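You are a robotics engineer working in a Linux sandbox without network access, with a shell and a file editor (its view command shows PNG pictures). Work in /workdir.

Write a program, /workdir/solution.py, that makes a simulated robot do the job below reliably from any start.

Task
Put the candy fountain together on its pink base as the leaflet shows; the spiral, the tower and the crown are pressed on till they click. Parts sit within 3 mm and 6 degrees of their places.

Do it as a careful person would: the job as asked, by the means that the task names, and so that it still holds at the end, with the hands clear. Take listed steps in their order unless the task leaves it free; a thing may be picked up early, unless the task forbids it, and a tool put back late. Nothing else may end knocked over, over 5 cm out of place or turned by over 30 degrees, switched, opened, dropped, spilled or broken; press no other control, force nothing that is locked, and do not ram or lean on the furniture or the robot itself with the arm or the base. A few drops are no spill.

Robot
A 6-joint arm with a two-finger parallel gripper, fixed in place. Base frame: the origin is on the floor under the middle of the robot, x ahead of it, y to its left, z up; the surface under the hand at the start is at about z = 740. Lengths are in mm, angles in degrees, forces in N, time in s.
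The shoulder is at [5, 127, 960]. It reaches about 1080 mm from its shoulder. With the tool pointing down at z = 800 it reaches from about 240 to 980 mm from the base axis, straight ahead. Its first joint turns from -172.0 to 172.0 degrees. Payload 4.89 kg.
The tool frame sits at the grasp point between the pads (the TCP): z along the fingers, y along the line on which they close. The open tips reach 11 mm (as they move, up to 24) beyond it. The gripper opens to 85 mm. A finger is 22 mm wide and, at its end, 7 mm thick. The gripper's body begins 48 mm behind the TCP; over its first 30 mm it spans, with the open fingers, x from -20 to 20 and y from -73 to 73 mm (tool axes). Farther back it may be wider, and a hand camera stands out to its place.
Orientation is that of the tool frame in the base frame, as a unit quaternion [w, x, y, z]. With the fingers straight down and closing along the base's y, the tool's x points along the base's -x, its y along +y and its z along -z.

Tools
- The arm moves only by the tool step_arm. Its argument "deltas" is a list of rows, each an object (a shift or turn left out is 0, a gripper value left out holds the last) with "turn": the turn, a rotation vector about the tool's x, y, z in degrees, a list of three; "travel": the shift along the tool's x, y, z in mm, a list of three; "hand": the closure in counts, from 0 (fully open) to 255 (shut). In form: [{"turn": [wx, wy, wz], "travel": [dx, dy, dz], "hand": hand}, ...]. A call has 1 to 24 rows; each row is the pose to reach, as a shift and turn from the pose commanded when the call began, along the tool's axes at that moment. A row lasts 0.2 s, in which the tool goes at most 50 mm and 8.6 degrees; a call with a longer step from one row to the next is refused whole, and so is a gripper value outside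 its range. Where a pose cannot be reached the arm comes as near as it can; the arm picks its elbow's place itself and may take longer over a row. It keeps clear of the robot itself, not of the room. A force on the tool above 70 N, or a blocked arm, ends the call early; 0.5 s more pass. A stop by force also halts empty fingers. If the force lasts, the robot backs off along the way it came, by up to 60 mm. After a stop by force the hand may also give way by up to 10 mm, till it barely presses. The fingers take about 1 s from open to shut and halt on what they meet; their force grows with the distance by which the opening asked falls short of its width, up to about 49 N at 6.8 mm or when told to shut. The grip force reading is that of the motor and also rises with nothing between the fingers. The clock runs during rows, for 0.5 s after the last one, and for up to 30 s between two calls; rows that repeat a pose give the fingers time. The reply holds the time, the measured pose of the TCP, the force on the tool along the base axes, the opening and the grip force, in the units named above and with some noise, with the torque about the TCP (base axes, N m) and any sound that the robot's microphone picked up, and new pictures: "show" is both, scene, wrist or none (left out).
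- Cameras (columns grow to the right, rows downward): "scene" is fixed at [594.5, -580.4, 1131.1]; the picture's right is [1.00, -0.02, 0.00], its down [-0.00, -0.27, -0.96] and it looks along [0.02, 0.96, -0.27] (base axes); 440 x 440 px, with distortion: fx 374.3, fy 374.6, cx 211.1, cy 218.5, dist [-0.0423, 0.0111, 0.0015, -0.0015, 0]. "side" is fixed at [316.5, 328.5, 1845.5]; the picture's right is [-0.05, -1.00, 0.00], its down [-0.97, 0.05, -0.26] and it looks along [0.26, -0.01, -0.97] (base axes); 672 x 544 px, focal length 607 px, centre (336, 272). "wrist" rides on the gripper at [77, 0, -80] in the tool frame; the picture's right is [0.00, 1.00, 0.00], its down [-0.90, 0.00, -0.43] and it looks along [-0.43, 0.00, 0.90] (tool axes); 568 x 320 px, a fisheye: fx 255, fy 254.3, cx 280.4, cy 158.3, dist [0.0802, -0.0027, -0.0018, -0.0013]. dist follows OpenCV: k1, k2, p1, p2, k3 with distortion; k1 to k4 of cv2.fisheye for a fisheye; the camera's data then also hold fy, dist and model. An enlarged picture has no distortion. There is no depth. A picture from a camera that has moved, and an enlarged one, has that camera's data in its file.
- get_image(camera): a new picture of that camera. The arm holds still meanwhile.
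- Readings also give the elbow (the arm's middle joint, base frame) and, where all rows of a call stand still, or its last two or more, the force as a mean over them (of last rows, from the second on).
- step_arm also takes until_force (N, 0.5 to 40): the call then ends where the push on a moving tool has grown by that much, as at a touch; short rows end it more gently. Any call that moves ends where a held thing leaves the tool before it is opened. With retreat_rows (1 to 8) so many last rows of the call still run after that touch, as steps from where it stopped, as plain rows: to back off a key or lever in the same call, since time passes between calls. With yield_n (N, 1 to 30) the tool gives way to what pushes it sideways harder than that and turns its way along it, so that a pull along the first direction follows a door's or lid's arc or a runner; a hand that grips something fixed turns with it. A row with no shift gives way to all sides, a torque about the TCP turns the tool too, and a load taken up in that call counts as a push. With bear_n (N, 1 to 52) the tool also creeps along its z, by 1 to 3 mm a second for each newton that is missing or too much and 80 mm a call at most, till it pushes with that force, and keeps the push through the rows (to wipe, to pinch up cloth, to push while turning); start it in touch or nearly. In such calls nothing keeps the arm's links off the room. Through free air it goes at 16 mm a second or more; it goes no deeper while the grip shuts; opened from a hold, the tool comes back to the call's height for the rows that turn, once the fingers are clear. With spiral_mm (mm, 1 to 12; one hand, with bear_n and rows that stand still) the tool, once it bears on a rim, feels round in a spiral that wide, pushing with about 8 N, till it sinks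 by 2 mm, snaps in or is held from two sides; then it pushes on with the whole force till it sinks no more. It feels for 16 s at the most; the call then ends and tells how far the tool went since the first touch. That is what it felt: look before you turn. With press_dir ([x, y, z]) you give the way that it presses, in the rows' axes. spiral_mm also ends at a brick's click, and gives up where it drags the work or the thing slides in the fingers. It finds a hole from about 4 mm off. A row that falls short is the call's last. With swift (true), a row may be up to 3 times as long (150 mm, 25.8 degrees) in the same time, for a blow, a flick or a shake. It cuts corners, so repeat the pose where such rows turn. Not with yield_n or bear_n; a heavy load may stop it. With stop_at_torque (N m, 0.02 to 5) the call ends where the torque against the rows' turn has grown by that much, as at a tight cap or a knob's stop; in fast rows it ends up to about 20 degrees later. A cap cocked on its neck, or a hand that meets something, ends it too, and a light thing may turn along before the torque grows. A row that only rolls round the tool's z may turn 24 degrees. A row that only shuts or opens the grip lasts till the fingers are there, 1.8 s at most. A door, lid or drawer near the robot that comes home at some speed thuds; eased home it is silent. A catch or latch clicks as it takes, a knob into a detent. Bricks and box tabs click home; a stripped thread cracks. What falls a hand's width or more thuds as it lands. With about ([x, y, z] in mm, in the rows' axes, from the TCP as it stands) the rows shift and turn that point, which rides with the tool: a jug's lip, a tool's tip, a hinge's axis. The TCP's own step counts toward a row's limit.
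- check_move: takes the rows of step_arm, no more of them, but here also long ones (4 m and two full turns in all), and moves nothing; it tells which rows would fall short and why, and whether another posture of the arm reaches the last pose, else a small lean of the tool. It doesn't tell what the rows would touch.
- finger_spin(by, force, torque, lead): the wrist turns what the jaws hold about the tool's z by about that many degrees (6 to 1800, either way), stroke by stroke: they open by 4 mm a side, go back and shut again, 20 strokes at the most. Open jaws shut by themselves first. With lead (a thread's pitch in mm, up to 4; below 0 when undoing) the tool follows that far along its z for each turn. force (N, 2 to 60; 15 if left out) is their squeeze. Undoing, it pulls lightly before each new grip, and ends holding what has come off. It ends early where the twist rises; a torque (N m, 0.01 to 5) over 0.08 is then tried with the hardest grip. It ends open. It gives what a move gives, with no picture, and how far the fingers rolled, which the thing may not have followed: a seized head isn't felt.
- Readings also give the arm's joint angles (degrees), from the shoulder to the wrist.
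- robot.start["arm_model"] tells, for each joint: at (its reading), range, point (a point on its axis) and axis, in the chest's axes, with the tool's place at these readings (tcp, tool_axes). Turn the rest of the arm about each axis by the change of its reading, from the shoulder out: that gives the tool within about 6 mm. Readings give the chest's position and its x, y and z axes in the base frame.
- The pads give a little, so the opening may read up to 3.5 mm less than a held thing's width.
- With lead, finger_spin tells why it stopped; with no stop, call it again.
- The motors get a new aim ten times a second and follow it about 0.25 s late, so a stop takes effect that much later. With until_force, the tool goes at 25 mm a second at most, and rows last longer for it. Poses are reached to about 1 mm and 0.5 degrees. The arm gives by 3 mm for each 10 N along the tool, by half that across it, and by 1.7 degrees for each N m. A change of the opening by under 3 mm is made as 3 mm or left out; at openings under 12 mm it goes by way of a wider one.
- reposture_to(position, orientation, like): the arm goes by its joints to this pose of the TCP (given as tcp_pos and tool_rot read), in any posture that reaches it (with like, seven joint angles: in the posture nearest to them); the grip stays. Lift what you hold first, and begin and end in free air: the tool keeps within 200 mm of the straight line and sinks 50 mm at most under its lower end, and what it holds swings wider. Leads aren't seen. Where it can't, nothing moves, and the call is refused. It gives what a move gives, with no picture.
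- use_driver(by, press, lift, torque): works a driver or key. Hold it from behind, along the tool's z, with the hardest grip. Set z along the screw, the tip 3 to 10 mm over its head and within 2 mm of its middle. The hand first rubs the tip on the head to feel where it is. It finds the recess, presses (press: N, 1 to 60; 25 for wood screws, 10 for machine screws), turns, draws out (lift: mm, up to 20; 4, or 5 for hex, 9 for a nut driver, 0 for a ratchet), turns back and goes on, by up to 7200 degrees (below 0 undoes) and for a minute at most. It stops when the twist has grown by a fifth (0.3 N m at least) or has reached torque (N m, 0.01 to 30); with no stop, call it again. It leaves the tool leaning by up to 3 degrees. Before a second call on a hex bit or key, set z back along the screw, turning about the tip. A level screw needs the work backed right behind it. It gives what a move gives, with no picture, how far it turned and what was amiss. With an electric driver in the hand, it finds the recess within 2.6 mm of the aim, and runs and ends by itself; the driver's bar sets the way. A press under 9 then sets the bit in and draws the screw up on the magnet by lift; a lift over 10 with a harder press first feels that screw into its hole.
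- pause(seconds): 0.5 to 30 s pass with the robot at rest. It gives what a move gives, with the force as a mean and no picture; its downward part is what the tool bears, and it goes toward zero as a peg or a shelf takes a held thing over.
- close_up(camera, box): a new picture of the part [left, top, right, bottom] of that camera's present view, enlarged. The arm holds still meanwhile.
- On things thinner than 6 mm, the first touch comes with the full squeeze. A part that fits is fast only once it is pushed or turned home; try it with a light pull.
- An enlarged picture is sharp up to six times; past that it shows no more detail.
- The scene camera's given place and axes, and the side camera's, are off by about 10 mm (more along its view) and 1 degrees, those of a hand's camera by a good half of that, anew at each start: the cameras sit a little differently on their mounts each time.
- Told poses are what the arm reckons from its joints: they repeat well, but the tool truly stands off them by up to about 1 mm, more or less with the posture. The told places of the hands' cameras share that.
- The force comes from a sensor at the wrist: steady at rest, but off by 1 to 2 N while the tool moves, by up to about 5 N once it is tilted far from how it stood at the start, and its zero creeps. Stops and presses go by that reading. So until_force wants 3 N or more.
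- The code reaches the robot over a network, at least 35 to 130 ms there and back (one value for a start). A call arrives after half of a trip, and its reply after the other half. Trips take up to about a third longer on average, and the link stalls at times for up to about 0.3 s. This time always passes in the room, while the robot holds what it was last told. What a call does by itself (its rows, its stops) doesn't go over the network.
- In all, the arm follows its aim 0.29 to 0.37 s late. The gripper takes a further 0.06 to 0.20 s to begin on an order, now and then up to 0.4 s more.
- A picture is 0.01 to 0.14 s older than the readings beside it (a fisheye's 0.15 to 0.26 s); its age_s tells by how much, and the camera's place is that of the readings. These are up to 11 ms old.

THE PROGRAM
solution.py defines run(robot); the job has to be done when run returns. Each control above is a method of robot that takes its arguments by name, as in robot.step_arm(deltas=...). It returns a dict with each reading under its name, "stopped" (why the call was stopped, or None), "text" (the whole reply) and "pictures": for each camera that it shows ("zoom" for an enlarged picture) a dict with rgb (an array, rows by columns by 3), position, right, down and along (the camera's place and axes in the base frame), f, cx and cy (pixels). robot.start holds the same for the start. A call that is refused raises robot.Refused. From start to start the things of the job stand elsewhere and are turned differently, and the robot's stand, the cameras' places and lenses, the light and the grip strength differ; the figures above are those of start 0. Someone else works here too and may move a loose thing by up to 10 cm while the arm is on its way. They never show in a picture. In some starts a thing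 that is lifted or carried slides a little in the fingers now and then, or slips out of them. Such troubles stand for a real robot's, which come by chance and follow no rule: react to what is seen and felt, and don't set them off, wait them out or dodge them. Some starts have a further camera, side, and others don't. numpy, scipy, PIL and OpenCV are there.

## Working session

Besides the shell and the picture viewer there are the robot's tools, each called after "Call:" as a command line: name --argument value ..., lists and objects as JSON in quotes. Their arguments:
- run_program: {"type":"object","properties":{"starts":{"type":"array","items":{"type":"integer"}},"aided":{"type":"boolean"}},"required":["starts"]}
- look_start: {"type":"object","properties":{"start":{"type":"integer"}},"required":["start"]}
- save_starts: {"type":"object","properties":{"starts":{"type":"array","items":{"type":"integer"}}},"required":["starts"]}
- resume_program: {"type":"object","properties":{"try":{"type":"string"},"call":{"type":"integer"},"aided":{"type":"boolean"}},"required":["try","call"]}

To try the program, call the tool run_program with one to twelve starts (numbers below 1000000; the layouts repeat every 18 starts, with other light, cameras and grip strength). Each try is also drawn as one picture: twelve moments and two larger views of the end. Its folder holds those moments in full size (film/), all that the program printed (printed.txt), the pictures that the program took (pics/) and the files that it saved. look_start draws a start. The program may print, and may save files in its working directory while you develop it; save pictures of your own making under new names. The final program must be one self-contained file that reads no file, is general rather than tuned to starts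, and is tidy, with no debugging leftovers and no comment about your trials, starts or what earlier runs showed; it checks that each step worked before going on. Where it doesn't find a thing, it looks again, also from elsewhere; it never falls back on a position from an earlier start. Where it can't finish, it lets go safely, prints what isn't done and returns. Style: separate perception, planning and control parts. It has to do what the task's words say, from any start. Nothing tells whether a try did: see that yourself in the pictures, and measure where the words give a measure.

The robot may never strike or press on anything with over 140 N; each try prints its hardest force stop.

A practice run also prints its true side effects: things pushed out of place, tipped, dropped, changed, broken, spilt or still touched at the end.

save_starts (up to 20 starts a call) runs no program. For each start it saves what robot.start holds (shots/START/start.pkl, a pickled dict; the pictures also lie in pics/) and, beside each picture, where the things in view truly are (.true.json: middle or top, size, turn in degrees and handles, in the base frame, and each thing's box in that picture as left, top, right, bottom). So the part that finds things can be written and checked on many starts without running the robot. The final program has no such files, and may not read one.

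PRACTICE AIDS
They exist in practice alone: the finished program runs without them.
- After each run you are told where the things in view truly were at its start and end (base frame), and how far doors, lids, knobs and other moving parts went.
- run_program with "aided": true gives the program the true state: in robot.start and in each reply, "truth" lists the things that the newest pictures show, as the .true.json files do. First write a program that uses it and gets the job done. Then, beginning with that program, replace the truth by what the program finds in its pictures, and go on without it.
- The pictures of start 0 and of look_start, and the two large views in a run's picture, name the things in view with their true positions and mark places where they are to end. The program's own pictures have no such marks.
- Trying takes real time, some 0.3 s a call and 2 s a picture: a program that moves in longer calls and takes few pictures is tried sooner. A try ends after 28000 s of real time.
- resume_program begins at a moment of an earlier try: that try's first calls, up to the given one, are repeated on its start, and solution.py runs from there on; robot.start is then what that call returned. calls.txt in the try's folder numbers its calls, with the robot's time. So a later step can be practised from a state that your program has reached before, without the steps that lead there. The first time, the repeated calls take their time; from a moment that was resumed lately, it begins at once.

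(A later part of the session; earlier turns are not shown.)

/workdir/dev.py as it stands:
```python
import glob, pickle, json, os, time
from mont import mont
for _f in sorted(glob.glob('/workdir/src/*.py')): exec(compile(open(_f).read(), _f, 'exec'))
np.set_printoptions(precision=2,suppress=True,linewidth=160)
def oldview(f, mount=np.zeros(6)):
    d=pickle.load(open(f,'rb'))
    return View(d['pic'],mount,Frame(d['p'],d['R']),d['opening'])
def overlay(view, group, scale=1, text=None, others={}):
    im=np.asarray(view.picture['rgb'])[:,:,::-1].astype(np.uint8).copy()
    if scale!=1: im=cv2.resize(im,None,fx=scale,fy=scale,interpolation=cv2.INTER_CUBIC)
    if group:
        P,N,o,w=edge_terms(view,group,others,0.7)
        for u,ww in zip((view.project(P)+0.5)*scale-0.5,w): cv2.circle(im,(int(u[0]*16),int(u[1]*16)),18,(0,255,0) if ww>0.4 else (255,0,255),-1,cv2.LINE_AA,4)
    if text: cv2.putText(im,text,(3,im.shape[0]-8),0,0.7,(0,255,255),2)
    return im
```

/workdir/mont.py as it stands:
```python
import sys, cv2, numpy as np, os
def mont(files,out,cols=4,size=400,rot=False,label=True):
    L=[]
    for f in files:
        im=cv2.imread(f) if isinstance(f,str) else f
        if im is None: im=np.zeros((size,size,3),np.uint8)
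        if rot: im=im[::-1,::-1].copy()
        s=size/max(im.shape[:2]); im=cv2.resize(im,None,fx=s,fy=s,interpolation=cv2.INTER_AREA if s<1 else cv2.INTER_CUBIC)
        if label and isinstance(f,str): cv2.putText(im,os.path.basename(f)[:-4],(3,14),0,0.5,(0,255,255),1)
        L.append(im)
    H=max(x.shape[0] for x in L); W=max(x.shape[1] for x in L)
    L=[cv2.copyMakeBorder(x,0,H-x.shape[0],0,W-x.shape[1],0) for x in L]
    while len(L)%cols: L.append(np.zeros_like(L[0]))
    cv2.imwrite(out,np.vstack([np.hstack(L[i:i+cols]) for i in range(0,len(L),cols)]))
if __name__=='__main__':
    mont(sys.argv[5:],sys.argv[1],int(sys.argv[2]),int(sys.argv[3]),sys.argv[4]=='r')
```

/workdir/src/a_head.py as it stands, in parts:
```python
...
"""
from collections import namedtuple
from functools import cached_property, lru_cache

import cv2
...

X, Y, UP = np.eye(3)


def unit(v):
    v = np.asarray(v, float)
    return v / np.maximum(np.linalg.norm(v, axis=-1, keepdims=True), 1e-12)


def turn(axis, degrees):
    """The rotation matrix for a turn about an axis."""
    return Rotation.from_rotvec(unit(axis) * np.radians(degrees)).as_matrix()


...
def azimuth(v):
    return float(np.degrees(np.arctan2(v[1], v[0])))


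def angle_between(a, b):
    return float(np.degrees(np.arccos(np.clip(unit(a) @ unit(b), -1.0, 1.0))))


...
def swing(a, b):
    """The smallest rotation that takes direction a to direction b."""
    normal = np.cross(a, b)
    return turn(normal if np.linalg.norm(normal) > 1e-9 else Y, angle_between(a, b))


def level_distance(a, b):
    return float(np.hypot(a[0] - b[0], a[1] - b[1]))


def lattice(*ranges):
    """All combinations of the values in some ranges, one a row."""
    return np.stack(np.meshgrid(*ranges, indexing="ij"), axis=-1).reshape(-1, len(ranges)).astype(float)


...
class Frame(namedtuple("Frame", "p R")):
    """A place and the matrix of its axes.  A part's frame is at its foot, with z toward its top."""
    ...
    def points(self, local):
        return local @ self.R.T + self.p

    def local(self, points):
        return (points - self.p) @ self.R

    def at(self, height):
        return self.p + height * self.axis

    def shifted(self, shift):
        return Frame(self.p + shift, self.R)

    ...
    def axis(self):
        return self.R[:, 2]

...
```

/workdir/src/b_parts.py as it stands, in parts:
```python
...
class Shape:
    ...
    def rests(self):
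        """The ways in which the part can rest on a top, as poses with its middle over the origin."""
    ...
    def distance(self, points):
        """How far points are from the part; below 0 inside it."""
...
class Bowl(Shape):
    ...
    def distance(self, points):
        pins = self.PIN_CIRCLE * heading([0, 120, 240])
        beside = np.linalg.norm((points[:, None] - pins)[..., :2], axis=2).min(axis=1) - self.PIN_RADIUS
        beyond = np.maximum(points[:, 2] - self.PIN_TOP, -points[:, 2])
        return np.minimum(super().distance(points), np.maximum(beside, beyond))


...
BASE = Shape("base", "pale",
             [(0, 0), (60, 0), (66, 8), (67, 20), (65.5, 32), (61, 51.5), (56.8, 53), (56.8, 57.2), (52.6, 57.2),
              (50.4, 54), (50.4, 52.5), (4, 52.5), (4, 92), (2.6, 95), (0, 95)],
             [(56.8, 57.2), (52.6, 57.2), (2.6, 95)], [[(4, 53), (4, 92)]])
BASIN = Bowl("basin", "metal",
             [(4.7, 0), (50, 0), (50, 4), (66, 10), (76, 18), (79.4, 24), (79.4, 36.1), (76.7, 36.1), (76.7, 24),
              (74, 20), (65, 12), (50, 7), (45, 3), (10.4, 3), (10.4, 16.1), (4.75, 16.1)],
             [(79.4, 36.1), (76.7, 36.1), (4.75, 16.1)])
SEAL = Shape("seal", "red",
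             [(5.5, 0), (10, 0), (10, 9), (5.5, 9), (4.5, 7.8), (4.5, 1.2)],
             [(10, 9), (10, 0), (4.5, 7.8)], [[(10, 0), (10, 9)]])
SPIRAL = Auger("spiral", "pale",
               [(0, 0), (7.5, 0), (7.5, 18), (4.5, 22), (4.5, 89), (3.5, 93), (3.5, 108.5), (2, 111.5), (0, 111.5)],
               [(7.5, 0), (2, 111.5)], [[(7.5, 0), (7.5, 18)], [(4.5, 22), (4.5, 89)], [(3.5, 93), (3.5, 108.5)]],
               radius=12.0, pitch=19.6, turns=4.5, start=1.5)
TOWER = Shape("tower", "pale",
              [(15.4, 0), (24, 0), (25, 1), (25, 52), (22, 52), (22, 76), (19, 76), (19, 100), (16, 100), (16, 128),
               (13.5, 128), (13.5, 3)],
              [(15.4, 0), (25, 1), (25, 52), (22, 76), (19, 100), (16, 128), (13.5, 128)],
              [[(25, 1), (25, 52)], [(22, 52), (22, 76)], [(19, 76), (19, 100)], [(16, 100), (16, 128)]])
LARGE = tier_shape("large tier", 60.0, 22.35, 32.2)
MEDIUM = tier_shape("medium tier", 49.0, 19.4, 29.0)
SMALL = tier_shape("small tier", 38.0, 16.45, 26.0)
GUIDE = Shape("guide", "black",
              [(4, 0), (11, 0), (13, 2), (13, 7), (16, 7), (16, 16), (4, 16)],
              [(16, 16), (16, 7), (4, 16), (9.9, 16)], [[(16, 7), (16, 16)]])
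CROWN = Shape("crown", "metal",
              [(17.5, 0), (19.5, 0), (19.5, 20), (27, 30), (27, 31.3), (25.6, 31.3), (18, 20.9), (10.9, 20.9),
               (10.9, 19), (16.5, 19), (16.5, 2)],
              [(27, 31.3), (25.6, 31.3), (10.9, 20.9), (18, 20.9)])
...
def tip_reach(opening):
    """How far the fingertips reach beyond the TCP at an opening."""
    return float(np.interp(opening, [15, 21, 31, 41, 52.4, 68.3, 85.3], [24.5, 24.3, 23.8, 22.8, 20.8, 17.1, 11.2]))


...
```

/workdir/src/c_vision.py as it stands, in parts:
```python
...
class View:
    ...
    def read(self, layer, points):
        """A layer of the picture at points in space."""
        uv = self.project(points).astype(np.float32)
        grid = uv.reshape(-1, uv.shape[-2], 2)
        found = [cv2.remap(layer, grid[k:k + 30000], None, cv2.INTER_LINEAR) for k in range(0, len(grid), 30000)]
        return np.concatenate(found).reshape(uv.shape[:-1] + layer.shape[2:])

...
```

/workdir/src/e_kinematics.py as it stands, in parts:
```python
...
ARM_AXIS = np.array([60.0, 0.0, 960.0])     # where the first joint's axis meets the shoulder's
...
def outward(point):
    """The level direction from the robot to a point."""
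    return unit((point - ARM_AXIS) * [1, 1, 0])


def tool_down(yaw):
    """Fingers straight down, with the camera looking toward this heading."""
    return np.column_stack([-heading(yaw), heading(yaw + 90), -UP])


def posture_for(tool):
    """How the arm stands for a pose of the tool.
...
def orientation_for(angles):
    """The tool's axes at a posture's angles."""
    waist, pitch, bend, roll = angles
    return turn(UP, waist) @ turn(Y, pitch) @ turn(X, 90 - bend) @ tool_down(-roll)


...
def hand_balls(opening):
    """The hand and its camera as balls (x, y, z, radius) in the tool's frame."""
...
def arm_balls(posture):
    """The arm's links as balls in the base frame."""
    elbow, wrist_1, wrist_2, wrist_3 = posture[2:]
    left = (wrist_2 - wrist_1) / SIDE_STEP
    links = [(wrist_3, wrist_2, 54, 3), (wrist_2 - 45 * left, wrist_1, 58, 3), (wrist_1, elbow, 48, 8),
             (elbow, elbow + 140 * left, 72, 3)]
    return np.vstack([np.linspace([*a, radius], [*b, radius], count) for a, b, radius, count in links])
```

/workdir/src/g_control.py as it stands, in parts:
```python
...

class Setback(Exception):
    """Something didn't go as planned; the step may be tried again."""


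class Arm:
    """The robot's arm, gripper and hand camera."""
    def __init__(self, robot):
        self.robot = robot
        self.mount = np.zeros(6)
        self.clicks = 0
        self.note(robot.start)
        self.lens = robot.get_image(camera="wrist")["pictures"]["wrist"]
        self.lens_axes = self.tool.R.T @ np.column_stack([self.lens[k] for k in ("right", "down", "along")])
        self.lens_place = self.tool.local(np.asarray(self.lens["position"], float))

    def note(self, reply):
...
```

```bash
cd /workdir && cat > src/f_planning.py <<'E'


# ======================================================================================
# Planning: ways through the room, and poses for looking, gripping and setting down
# ======================================================================================

COMFORT = 25.0      # the gap that free moves try to keep from things
GRID = 25.0         # the spacing of the poses on a route
LIFT = 50.0         # how far a part is lifted off the table
Load = namedtuple("Load", "shape grip")                     # grip: the part's frame in the tool's
Grasp = namedtuple("Grasp", "tool hold pitch")
Clearance = namedtuple("Clearance", "ease gap low")         # to the arm's limits, to things and to the table


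class Room:
    """What the arm has to keep clear of: the table, blocks for walls and clutter, and the parts."""

    def __init__(self):
        self.table, self.blocks, self.parts = TABLE_HEIGHT, [], {}

    def without(self, *shapes):
        return {shape: pose for shape, pose in self.parts.items() if shape not in shapes}

    def clearance(self, tool, opening, load=None, apart=()):
        """How free the arm, the hand and its load stand at a pose; some parts may be left out of account."""
        posture = posture_for(tool)
        balls = np.vstack([placed_hand(tool, opening, load), arm_balls(posture)])
        gaps = [(block.distance(balls[:, :3]) - balls[:, 3]).min() for block in self.blocks]
        gaps += [gap_to(shape, pose, balls) for shape, pose in self.without(*apart).items()]
        return Clearance(posture.ease, min(gaps, default=np.inf), (balls[:, 2] - balls[:, 3]).min() - self.table)


def placed_hand(tool, opening, load=None):
    """The hand and its load as balls in the base frame."""
    balls = hand_balls(round(opening))
    if load:
        balls = np.vstack([balls, np.pad(load.grip.points(load.shape.bulk), ((0, 0), (0, 1)))])
    return np.column_stack([tool.points(balls[:, :3]), balls[:, 3]])


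def gap_to(shape, pose, balls):
    """The least room between some balls and a part."""
    near = balls[np.linalg.norm(balls[:, :3] - pose.at(shape.height / 2), axis=1) - balls[:, 3] < shape.size + 70]
    return (shape.distance(pose.local(near[:, :3])) - near[:, 3]).min(initial=np.inf)


def cheapest_path(first, last, neighbours, toll, estimate):
    """A greedy best-first search.  A node's toll is only worked out once the search comes to it."""
    frontier, parents = [(0.0, 0.0, first, first, True)], {}
    while frontier and last not in parents and len(parents) < 4000:
        _, cost, node, parent, paid = heapq.heappop(frontier)
        if node in parents:
            continue
        if paid:
            parents[node] = parent
            for other in neighbours(node):
                heapq.heappush(frontier, (cost + 1 + 2 * estimate(other), cost + 1, other, node, False))
        elif np.isfinite(toll(node)):
            heapq.heappush(frontier, (cost + toll(node) + 2 * estimate(node), cost + toll(node), node, parent, True))
    if last not in parents:
        raise Setback("there is no free way for the arm")
    path = [last]
    while path[-1] != first:
        path.append(parents[path[-1]])
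    return path[::-1]


def route(room, start, goal, opening, load=None):
    """Poses that lead clear of everything to a goal.  A node is a stage of the straight way, and a detour."""
    angles = np.array([posture_for(end).angles for end in (start, goal)])
    climb = round((goal.p[2] - start.p[2]) / GRID)
    way = goal.p - start.p - climb * GRID * UP
    stages = int(max(np.linalg.norm(way) / GRID, np.abs(angles[1] - angles[0]).max() / 10.0)) + 1
    last = (stages, 0, 0, climb)
    ends = [room.clearance(end, opening, load) for end in (start, goal)]
    least = np.minimum(np.min(ends, axis=0) - 1.0, (0.0, 6.0, 20.0))
    cruise = LIFT - 10.0 if load else 140.0
    sidesteps = [(0, 0, 0), *map(tuple, np.vstack([np.eye(3), -np.eye(3)]).astype(int).tolist())]

    def frame(node):
        share = node[0] / stages
        return Frame(start.p + share * way + GRID * np.array(node[1:]),
                     orientation_for(angles[0] + share * (angles[1] - angles[0])))

    @lru_cache(maxsize=None)
    def toll(node):
        free = room.clearance(frame(node), opening, load)
        if (np.array(free) < least).any():
            return np.inf
        if node[:3] in ((0, 0, 0), (stages, 0, 0)):
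            return (min(COMFORT, max(ends[node[0] > 0].gap, 2.0)) / max(free.gap, 2.0)) ** 4
        return (COMFORT / max(free.gap, 2.0)) ** 4 + max(cruise - free.low, 0.0) / 15.0

    def neighbours(node):
        stage, x, y, z = node
        return [(stage + on, x + dx, y + dy, z + dz) for on in (0, 1) for dx, dy, dz in sidesteps
                if stage + on <= stages]

    path = cheapest_path((0, 0, 0, 0), last, neighbours, toll, lambda node: np.abs(np.subtract(node, last)).sum())
    return [frame(node) for node in path[1:-1]] + [goal]


def staging(room, start, goal, opening, load):
    """The free pose nearest to a goal on the level way to it, so that a load is only raised at the last."""
    for share in np.linspace(1.0, 0.0, 40):
        frame = Frame(start.p + share * (goal.p - start.p) * [1, 1, 0], goal.R)
        free = room.clearance(frame, opening, load)
        if free.ease > 3 and free.gap > 1.5 * COMFORT and free.low > 20:
            return frame
    return start


def viewpoint(room, camera, target, distance, elevation, yaw, opening):
    """A free pose from which the camera looks at a point about as asked; yaw counts from the robot's outward."""
    changes = lattice([0, 50, 100, 170, 250], range(-40, 21, 10), range(-90, 91, 15))
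    others = {shape: pose for shape, pose in room.parts.items() if level_distance(pose.p, target) > shape.size}
    for farther, higher, further_round in changes[np.argsort(np.abs(changes) @ [0.2, 1.0, 0.35], kind="stable")]:
        tilt = elevation + higher - 90 + angle_between(camera.axis, UP)
        axes = tool_down(azimuth(outward(target)) + yaw + further_round) @ turn(Y, tilt)
        eye = target - (distance + farther) * axes @ camera.axis
        tool = Frame(eye - axes @ camera.p, axes)
        if elevation + higher < 25 or posture_for(tool).ease < 8:
            continue
        free, sight = room.clearance(tool, opening), np.linspace(eye, target + 5 * UP, 30)
        if (free.gap > 1.2 * COMFORT and free.low > 60
                and all(shape.distance(pose.local(sight)).min() > 8 for shape, pose in others.items())):
            return tool
    raise Setback("a place can't be looked at from anywhere")


def hand_on(pose, hold, spin, pitch, table):
    """The tool's pose for a hold on a part.  At pitch 0 the hand comes along the part's axis, from its top."""
    lean = abs(np.sin(np.radians(pitch)))
    axes = pose.R @ tool_down(spin) @ turn(Y, pitch)
    across = unit(axes[:, 2] - (axes[:, 2] @ pose.axis) * pose.axis)
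    tips = pose.at(hold.low + 11 * lean) + min(10.0, 25 * lean) * across
    lowest = tips[2] - np.abs(axes[2, :2]) @ [11, hold.width / 2 + hold.play + 7.5]
    back = max(table + 1.5 - lowest, 0.0) / max(-axes[2, 2], 0.1)
    return Frame(tips - (back + tip_reach(hold.width)) * axes[:, 2], axes)


def contact_length(pose, hold, tool):
    """Along how much of a hold's band the pads would lie."""
    line = tool.local(pose.p + np.linspace(*hold.band, 20)[:, None] * pose.axis)
    depth = tip_reach(hold.width) - line[:, 2]
    return float(np.mean((np.abs(line[:, 0]) < 10.5) & (depth > 0.5) & (depth < 36)) * np.ptp(hold.band))


def approach_to(tool):
    """The pose from which the hand goes straight in to a grasp, and to which it draws back."""
    return Frame(tool.at(-55.0 - 30.0 * np.hypot(*tool.axis[:2])), tool.R)


def regrasps_left(step, hold, pitch):
    """How often a part held so has to be set down before it can go on the fountain."""
    if hold is step.holds[0] and abs(pitch) <= step.steepest:
        return 0
    return 1 if abs(pitch) <= 45 else 2


def plan_grasp(room, step, pose, most_regrasps=2):
    """The best way to take a part where it is, or None."""
    shape = step.shape
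    if pose.tilt > 20:
        pose = Frame(pose.p, turn(UP, azimuth(pose.axis)) @ turn(Y, pose.tilt))
    for regrasps in range(most_regrasps + 1):
        options = []
        for hold, pitch, spin in product(step.holds, range(-135, 136, 15), range(0, 360, 10)):
            if regrasps_left(step, hold, pitch) != regrasps or abs(abs(pitch) - pose.tilt) > 55:
                continue
            tool = hand_on(pose, hold, spin, pitch, room.table)
            posture, contact = posture_for(tool), contact_length(pose, hold, tool)
            slant = 180 - tool.tilt
            if (posture.ease < 0 or slant > 55 or abs(tool.R[2, 1]) > 0.4
                    or contact < min(4.0, 0.6 * np.ptp(hold.band))):
                continue
            opening = hold.width + 2 * hold.play
            poses = tool, approach_to(tool), tool.shifted(LIFT * UP)
            ease, gap, low = np.min([room.clearance(each, opening, apart=[shape]) for each in poses], axis=0)
            own_gap = gap_to(shape, pose, placed_hand(Frame(tool.at(-3.0), tool.R), opening))
            if ease > 0 and gap > 4 and low > 0.5 and own_gap > 0.4:
                merit = (2 * min(gap, 20) + 8 * min(own_gap, 4) + min(ease, 12) + min(contact, 10)
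                         - 0.1 * abs(posture.angles[3]) - 0.5 * slant - 60 * abs(tool.R[2, 1]))
                options.append((merit, Grasp(tool, hold, pitch)))
        if options:
            return max(options, key=lambda option: option[0])[1]
    return None


def plan_set_down(room, places, step, tool, opening, load):
    """The tool's pose for setting a load down close by, upright if the grip allows, so that it is easier to take."""
    held = tool @ load.grip
    upright = angle_between(load.grip.axis, -UP) < 52 and step.shape is not SPIRAL
    rest = min(step.shape.rests[not upright:], key=lambda pose: abs(pose.tilt - (0 if upright else held.tilt)))
    attitude = turn(UP, -azimuth(held.axis)) @ held.R
    rest = Frame(rest.p, swing(attitude[:, 2], rest.axis) @ attitude)
    radii = np.linalg.norm((places - ARM_AXIS)[:, :2], axis=1)
    costs = np.linalg.norm((places - held.at(step.shape.height / 2))[:, :2], axis=1)
    costs += 3 * np.maximum(np.abs(radii - 600) - 170, 0)
    for place in places[np.argsort(costs)[:250]] * [1, 1, 0] + room.table * UP:
        options = []
        for yaw in range(0, 360, 20):
            pose = Frame(place, turn(UP, yaw)) @ rest
            goal = pose @ load.grip.inverse
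            poses = goal, approach_to(goal), goal.shifted(LIFT * UP)
            if min(posture_for(each).ease for each in poses) > 8:
                if min(room.clearance(each, opening + 16, load).gap for each in poses) > 1.2 * COMFORT:
                    change = np.abs(posture_for(goal).angles - posture_for(tool).angles) @ [0, 2, 2, 1]
                    options.append((change, pose, goal))
        for _, pose, goal in sorted(options, key=lambda option: option[0])[:6]:
            if plan_grasp(room, step, pose, 0 if upright else 1):
                return goal
    raise Setback(f"there is no place to set the {step.shape.name} down")


def best_turn(room, goal, axis_point, rise, tool, opening, apart):
    """A pose of the tool turned round an upright axis till it is free, also higher up, and easy to come to."""
    options = []
    for yaw in range(0, 360, 15):
        turned = goal.turned(turn(UP, yaw), axis_point)
        ease, gap, _ = np.min([room.clearance(turned.shifted(lift * UP), opening, apart=apart)
                               for lift in (0, rise)], axis=0)
        angles = posture_for(turned).angles
        if ease > 0 and gap > 4:
            effort = abs(angles[3] - posture_for(tool).angles[3]) + abs(angles[3]) + abs(angles[2] - 90)
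            options.append((effort - 8 * min(gap, 30) - 4 * min(ease, 15), turned))
    if not options:
        raise Setback("there is no room for the hand over the fountain")
    return min(options, key=lambda option: option[0])[1]
E
cat >> src/b_parts.py <<'E'


# A hold: the width gripped, the heights between which the part has that width, how far down the fingertips
# go, the play on each side of the open fingers, and the opening asked (0 is the hardest grip).
Hold = namedtuple("Hold", "width band low play ask", defaults=(7.0, 0.0))
# A press with the fingertips: their opening, the height on the part where they touch, and their offset.
Press = namedtuple("Press", "opening height offset", defaults=(0.0,))
# A step of the leaflet.  seat: the height of the part's foot over the table once it is home.  host: the part
# that centres it.  The first hold is the one for putting it on, with the hand pitched by steepest at most.
# It is pushed with so many N while held, and may be let go within let_go of its seat.
Step = namedtuple("Step", "shape seat host holds let_go push press clicks steepest", defaults=(0.0, None, False, 0))

STEPS = (
    Step(BASIN, 52.3, BASE, [Hold(20.8, (3, 16), 4.2, 2.8)], 2.5, 5.0),
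    Step(SEAL, 68.4, BASE, [Hold(20, (0, 9), -8, 6.0, 18.3)], 26.0, press=Press(11, 9)),
    Step(SPIRAL, 77.2, BASE, [Hold(7, (93, 108.5), 94.5, 10.0)], 6.0, 24.0, Press(0, 111.5, 3.5), True, 45),
    Step(TOWER, 55.3, BASIN,
         [Hold(32, (100, 128), 107), Hold(50, (1, 52), 26), Hold(44, (52, 76), 53), Hold(38, (76, 100), 77)],
         5.0, 26.0, Press(22, 128), True),
    Step(LARGE, 87.0, TOWER, [Hold(51, (23.2, 32.2), 25.2, 6.0)], 14.0),
    Step(MEDIUM, 114.2, TOWER, [Hold(45, (20, 29), 21, 6.0)], 3.0, 4.0),
    Step(SMALL, 141.2, TOWER, [Hold(39, (17, 26), 18, 6.0)], 3.0, 4.0),
    Step(GUIDE, 176.3, TOWER, [Hold(32, (7, 16), 8.5), Hold(32, (7, 16), 0)], 3.0, 5.0, Press(14, 16)),
    Step(CROWN, 173.3, TOWER, [Hold(54, (30, 31.3), 19), Hold(39, (0, 20), 0, 11.0)], 7.0, 6.0, Press(14, 20.9), True),
)
E
python3 - <<'E'
s=open('src/a_head.py').read()
s=s.replace('''from collections import namedtuple
from functools import cached_property, lru_cache
''','''import heapq
from collections import namedtuple
from functools import cached_property, lru_cache
from itertools import product
''')
s=s.replace('''X, Y, UP = np.eye(3)
''','''X, Y, UP = np.eye(3)


class Setback(Exception):
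    """Something didn't go as planned; the step may be tried again."""
''')
open('src/a_head.py','w').write(s)
s=open('src/g_control.py').read()
s=s.replace('''class Setback(Exception):
    """Something didn't go as planned; the step may be tried again."""


''','')
s=s.replace('''        self.lens_axes = self.tool.R.T @ np.column_stack([self.lens[k] for k in ("right", "down", "along")])
        self.lens_place = self.tool.local(np.asarray(self.lens["position"], float))
''','''        axes = np.column_stack([self.lens[k] for k in ("right", "down", "along")])
        self.camera = self.tool.inverse @ Frame(np.asarray(self.lens["position"], float), axes)
''').replace('self.lens_place','self.camera.p').replace('self.lens_axes','self.camera.R')
open('src/g_control.py','w').write(s)
E
python3 - <<'E'
from dev import *
d=pickle.load(open('runs/014_start0/base_0.pkl','rb')); print(d['pic']['rgb'].shape,{k:v for k,v in d['pic'].items() if k!='rgb'})
E
grep -h "bear\|spiral" runs/012_start0/printed.txt runs/008_start0/printed.txt | head
```

```text
(568, 568, 3) {'position': array([ 566.2,  369.3, 1016.1]), 'right': array([-0.59,  0.81,  0.  ]), 'down': array([0.81, 0.59, 0.09]), 'along': array([ 0.07,  0.06, -1.  ]), 'f': 649.2, 'cx': 285.1, 'cy': 284.8, 'age_s': 0.175}
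spiral down 63.2 [278.3, 518.3, 869.4] F [-0.1, 0.1, -0.1] T [-0.01, -0.03, 0.02] o 29.9 0.1 | []
spiral shut 64.9 [278.3, 518.3, 869.4] F [0.0, 0.3, -0.1] T [-0.05, -0.02, 0.02] o 6.8 48.4 | ['mean force: [0.0, 0.2, 0.04]']
spiral lift 67.3 [278.3, 518.3, 894.9] F [-0.2, 0.7, -0.4] T [-0.1, -0.02, 0.0] o 6.8 48.6 | []
   truth spiral feeder ([279.0, 518.0, 833.0], 0, -27.0, [777.0, 889.0])
spiral in 76.2 [585.2, 384.3, 960.3] F [-0.1, -0.1, -0.5] T [0.03, -0.02, 0.0] o 6.8 48.4 | ['stopped in row 9: F']
   truth spiral feeder ([585.0, 384.0, 897.0], 1, -29.0, [841.0, 954.0])
   truth spiral feeder ([586.0, 385.0, 888.0], 1, -29.0, [831.0, 944.0])
```

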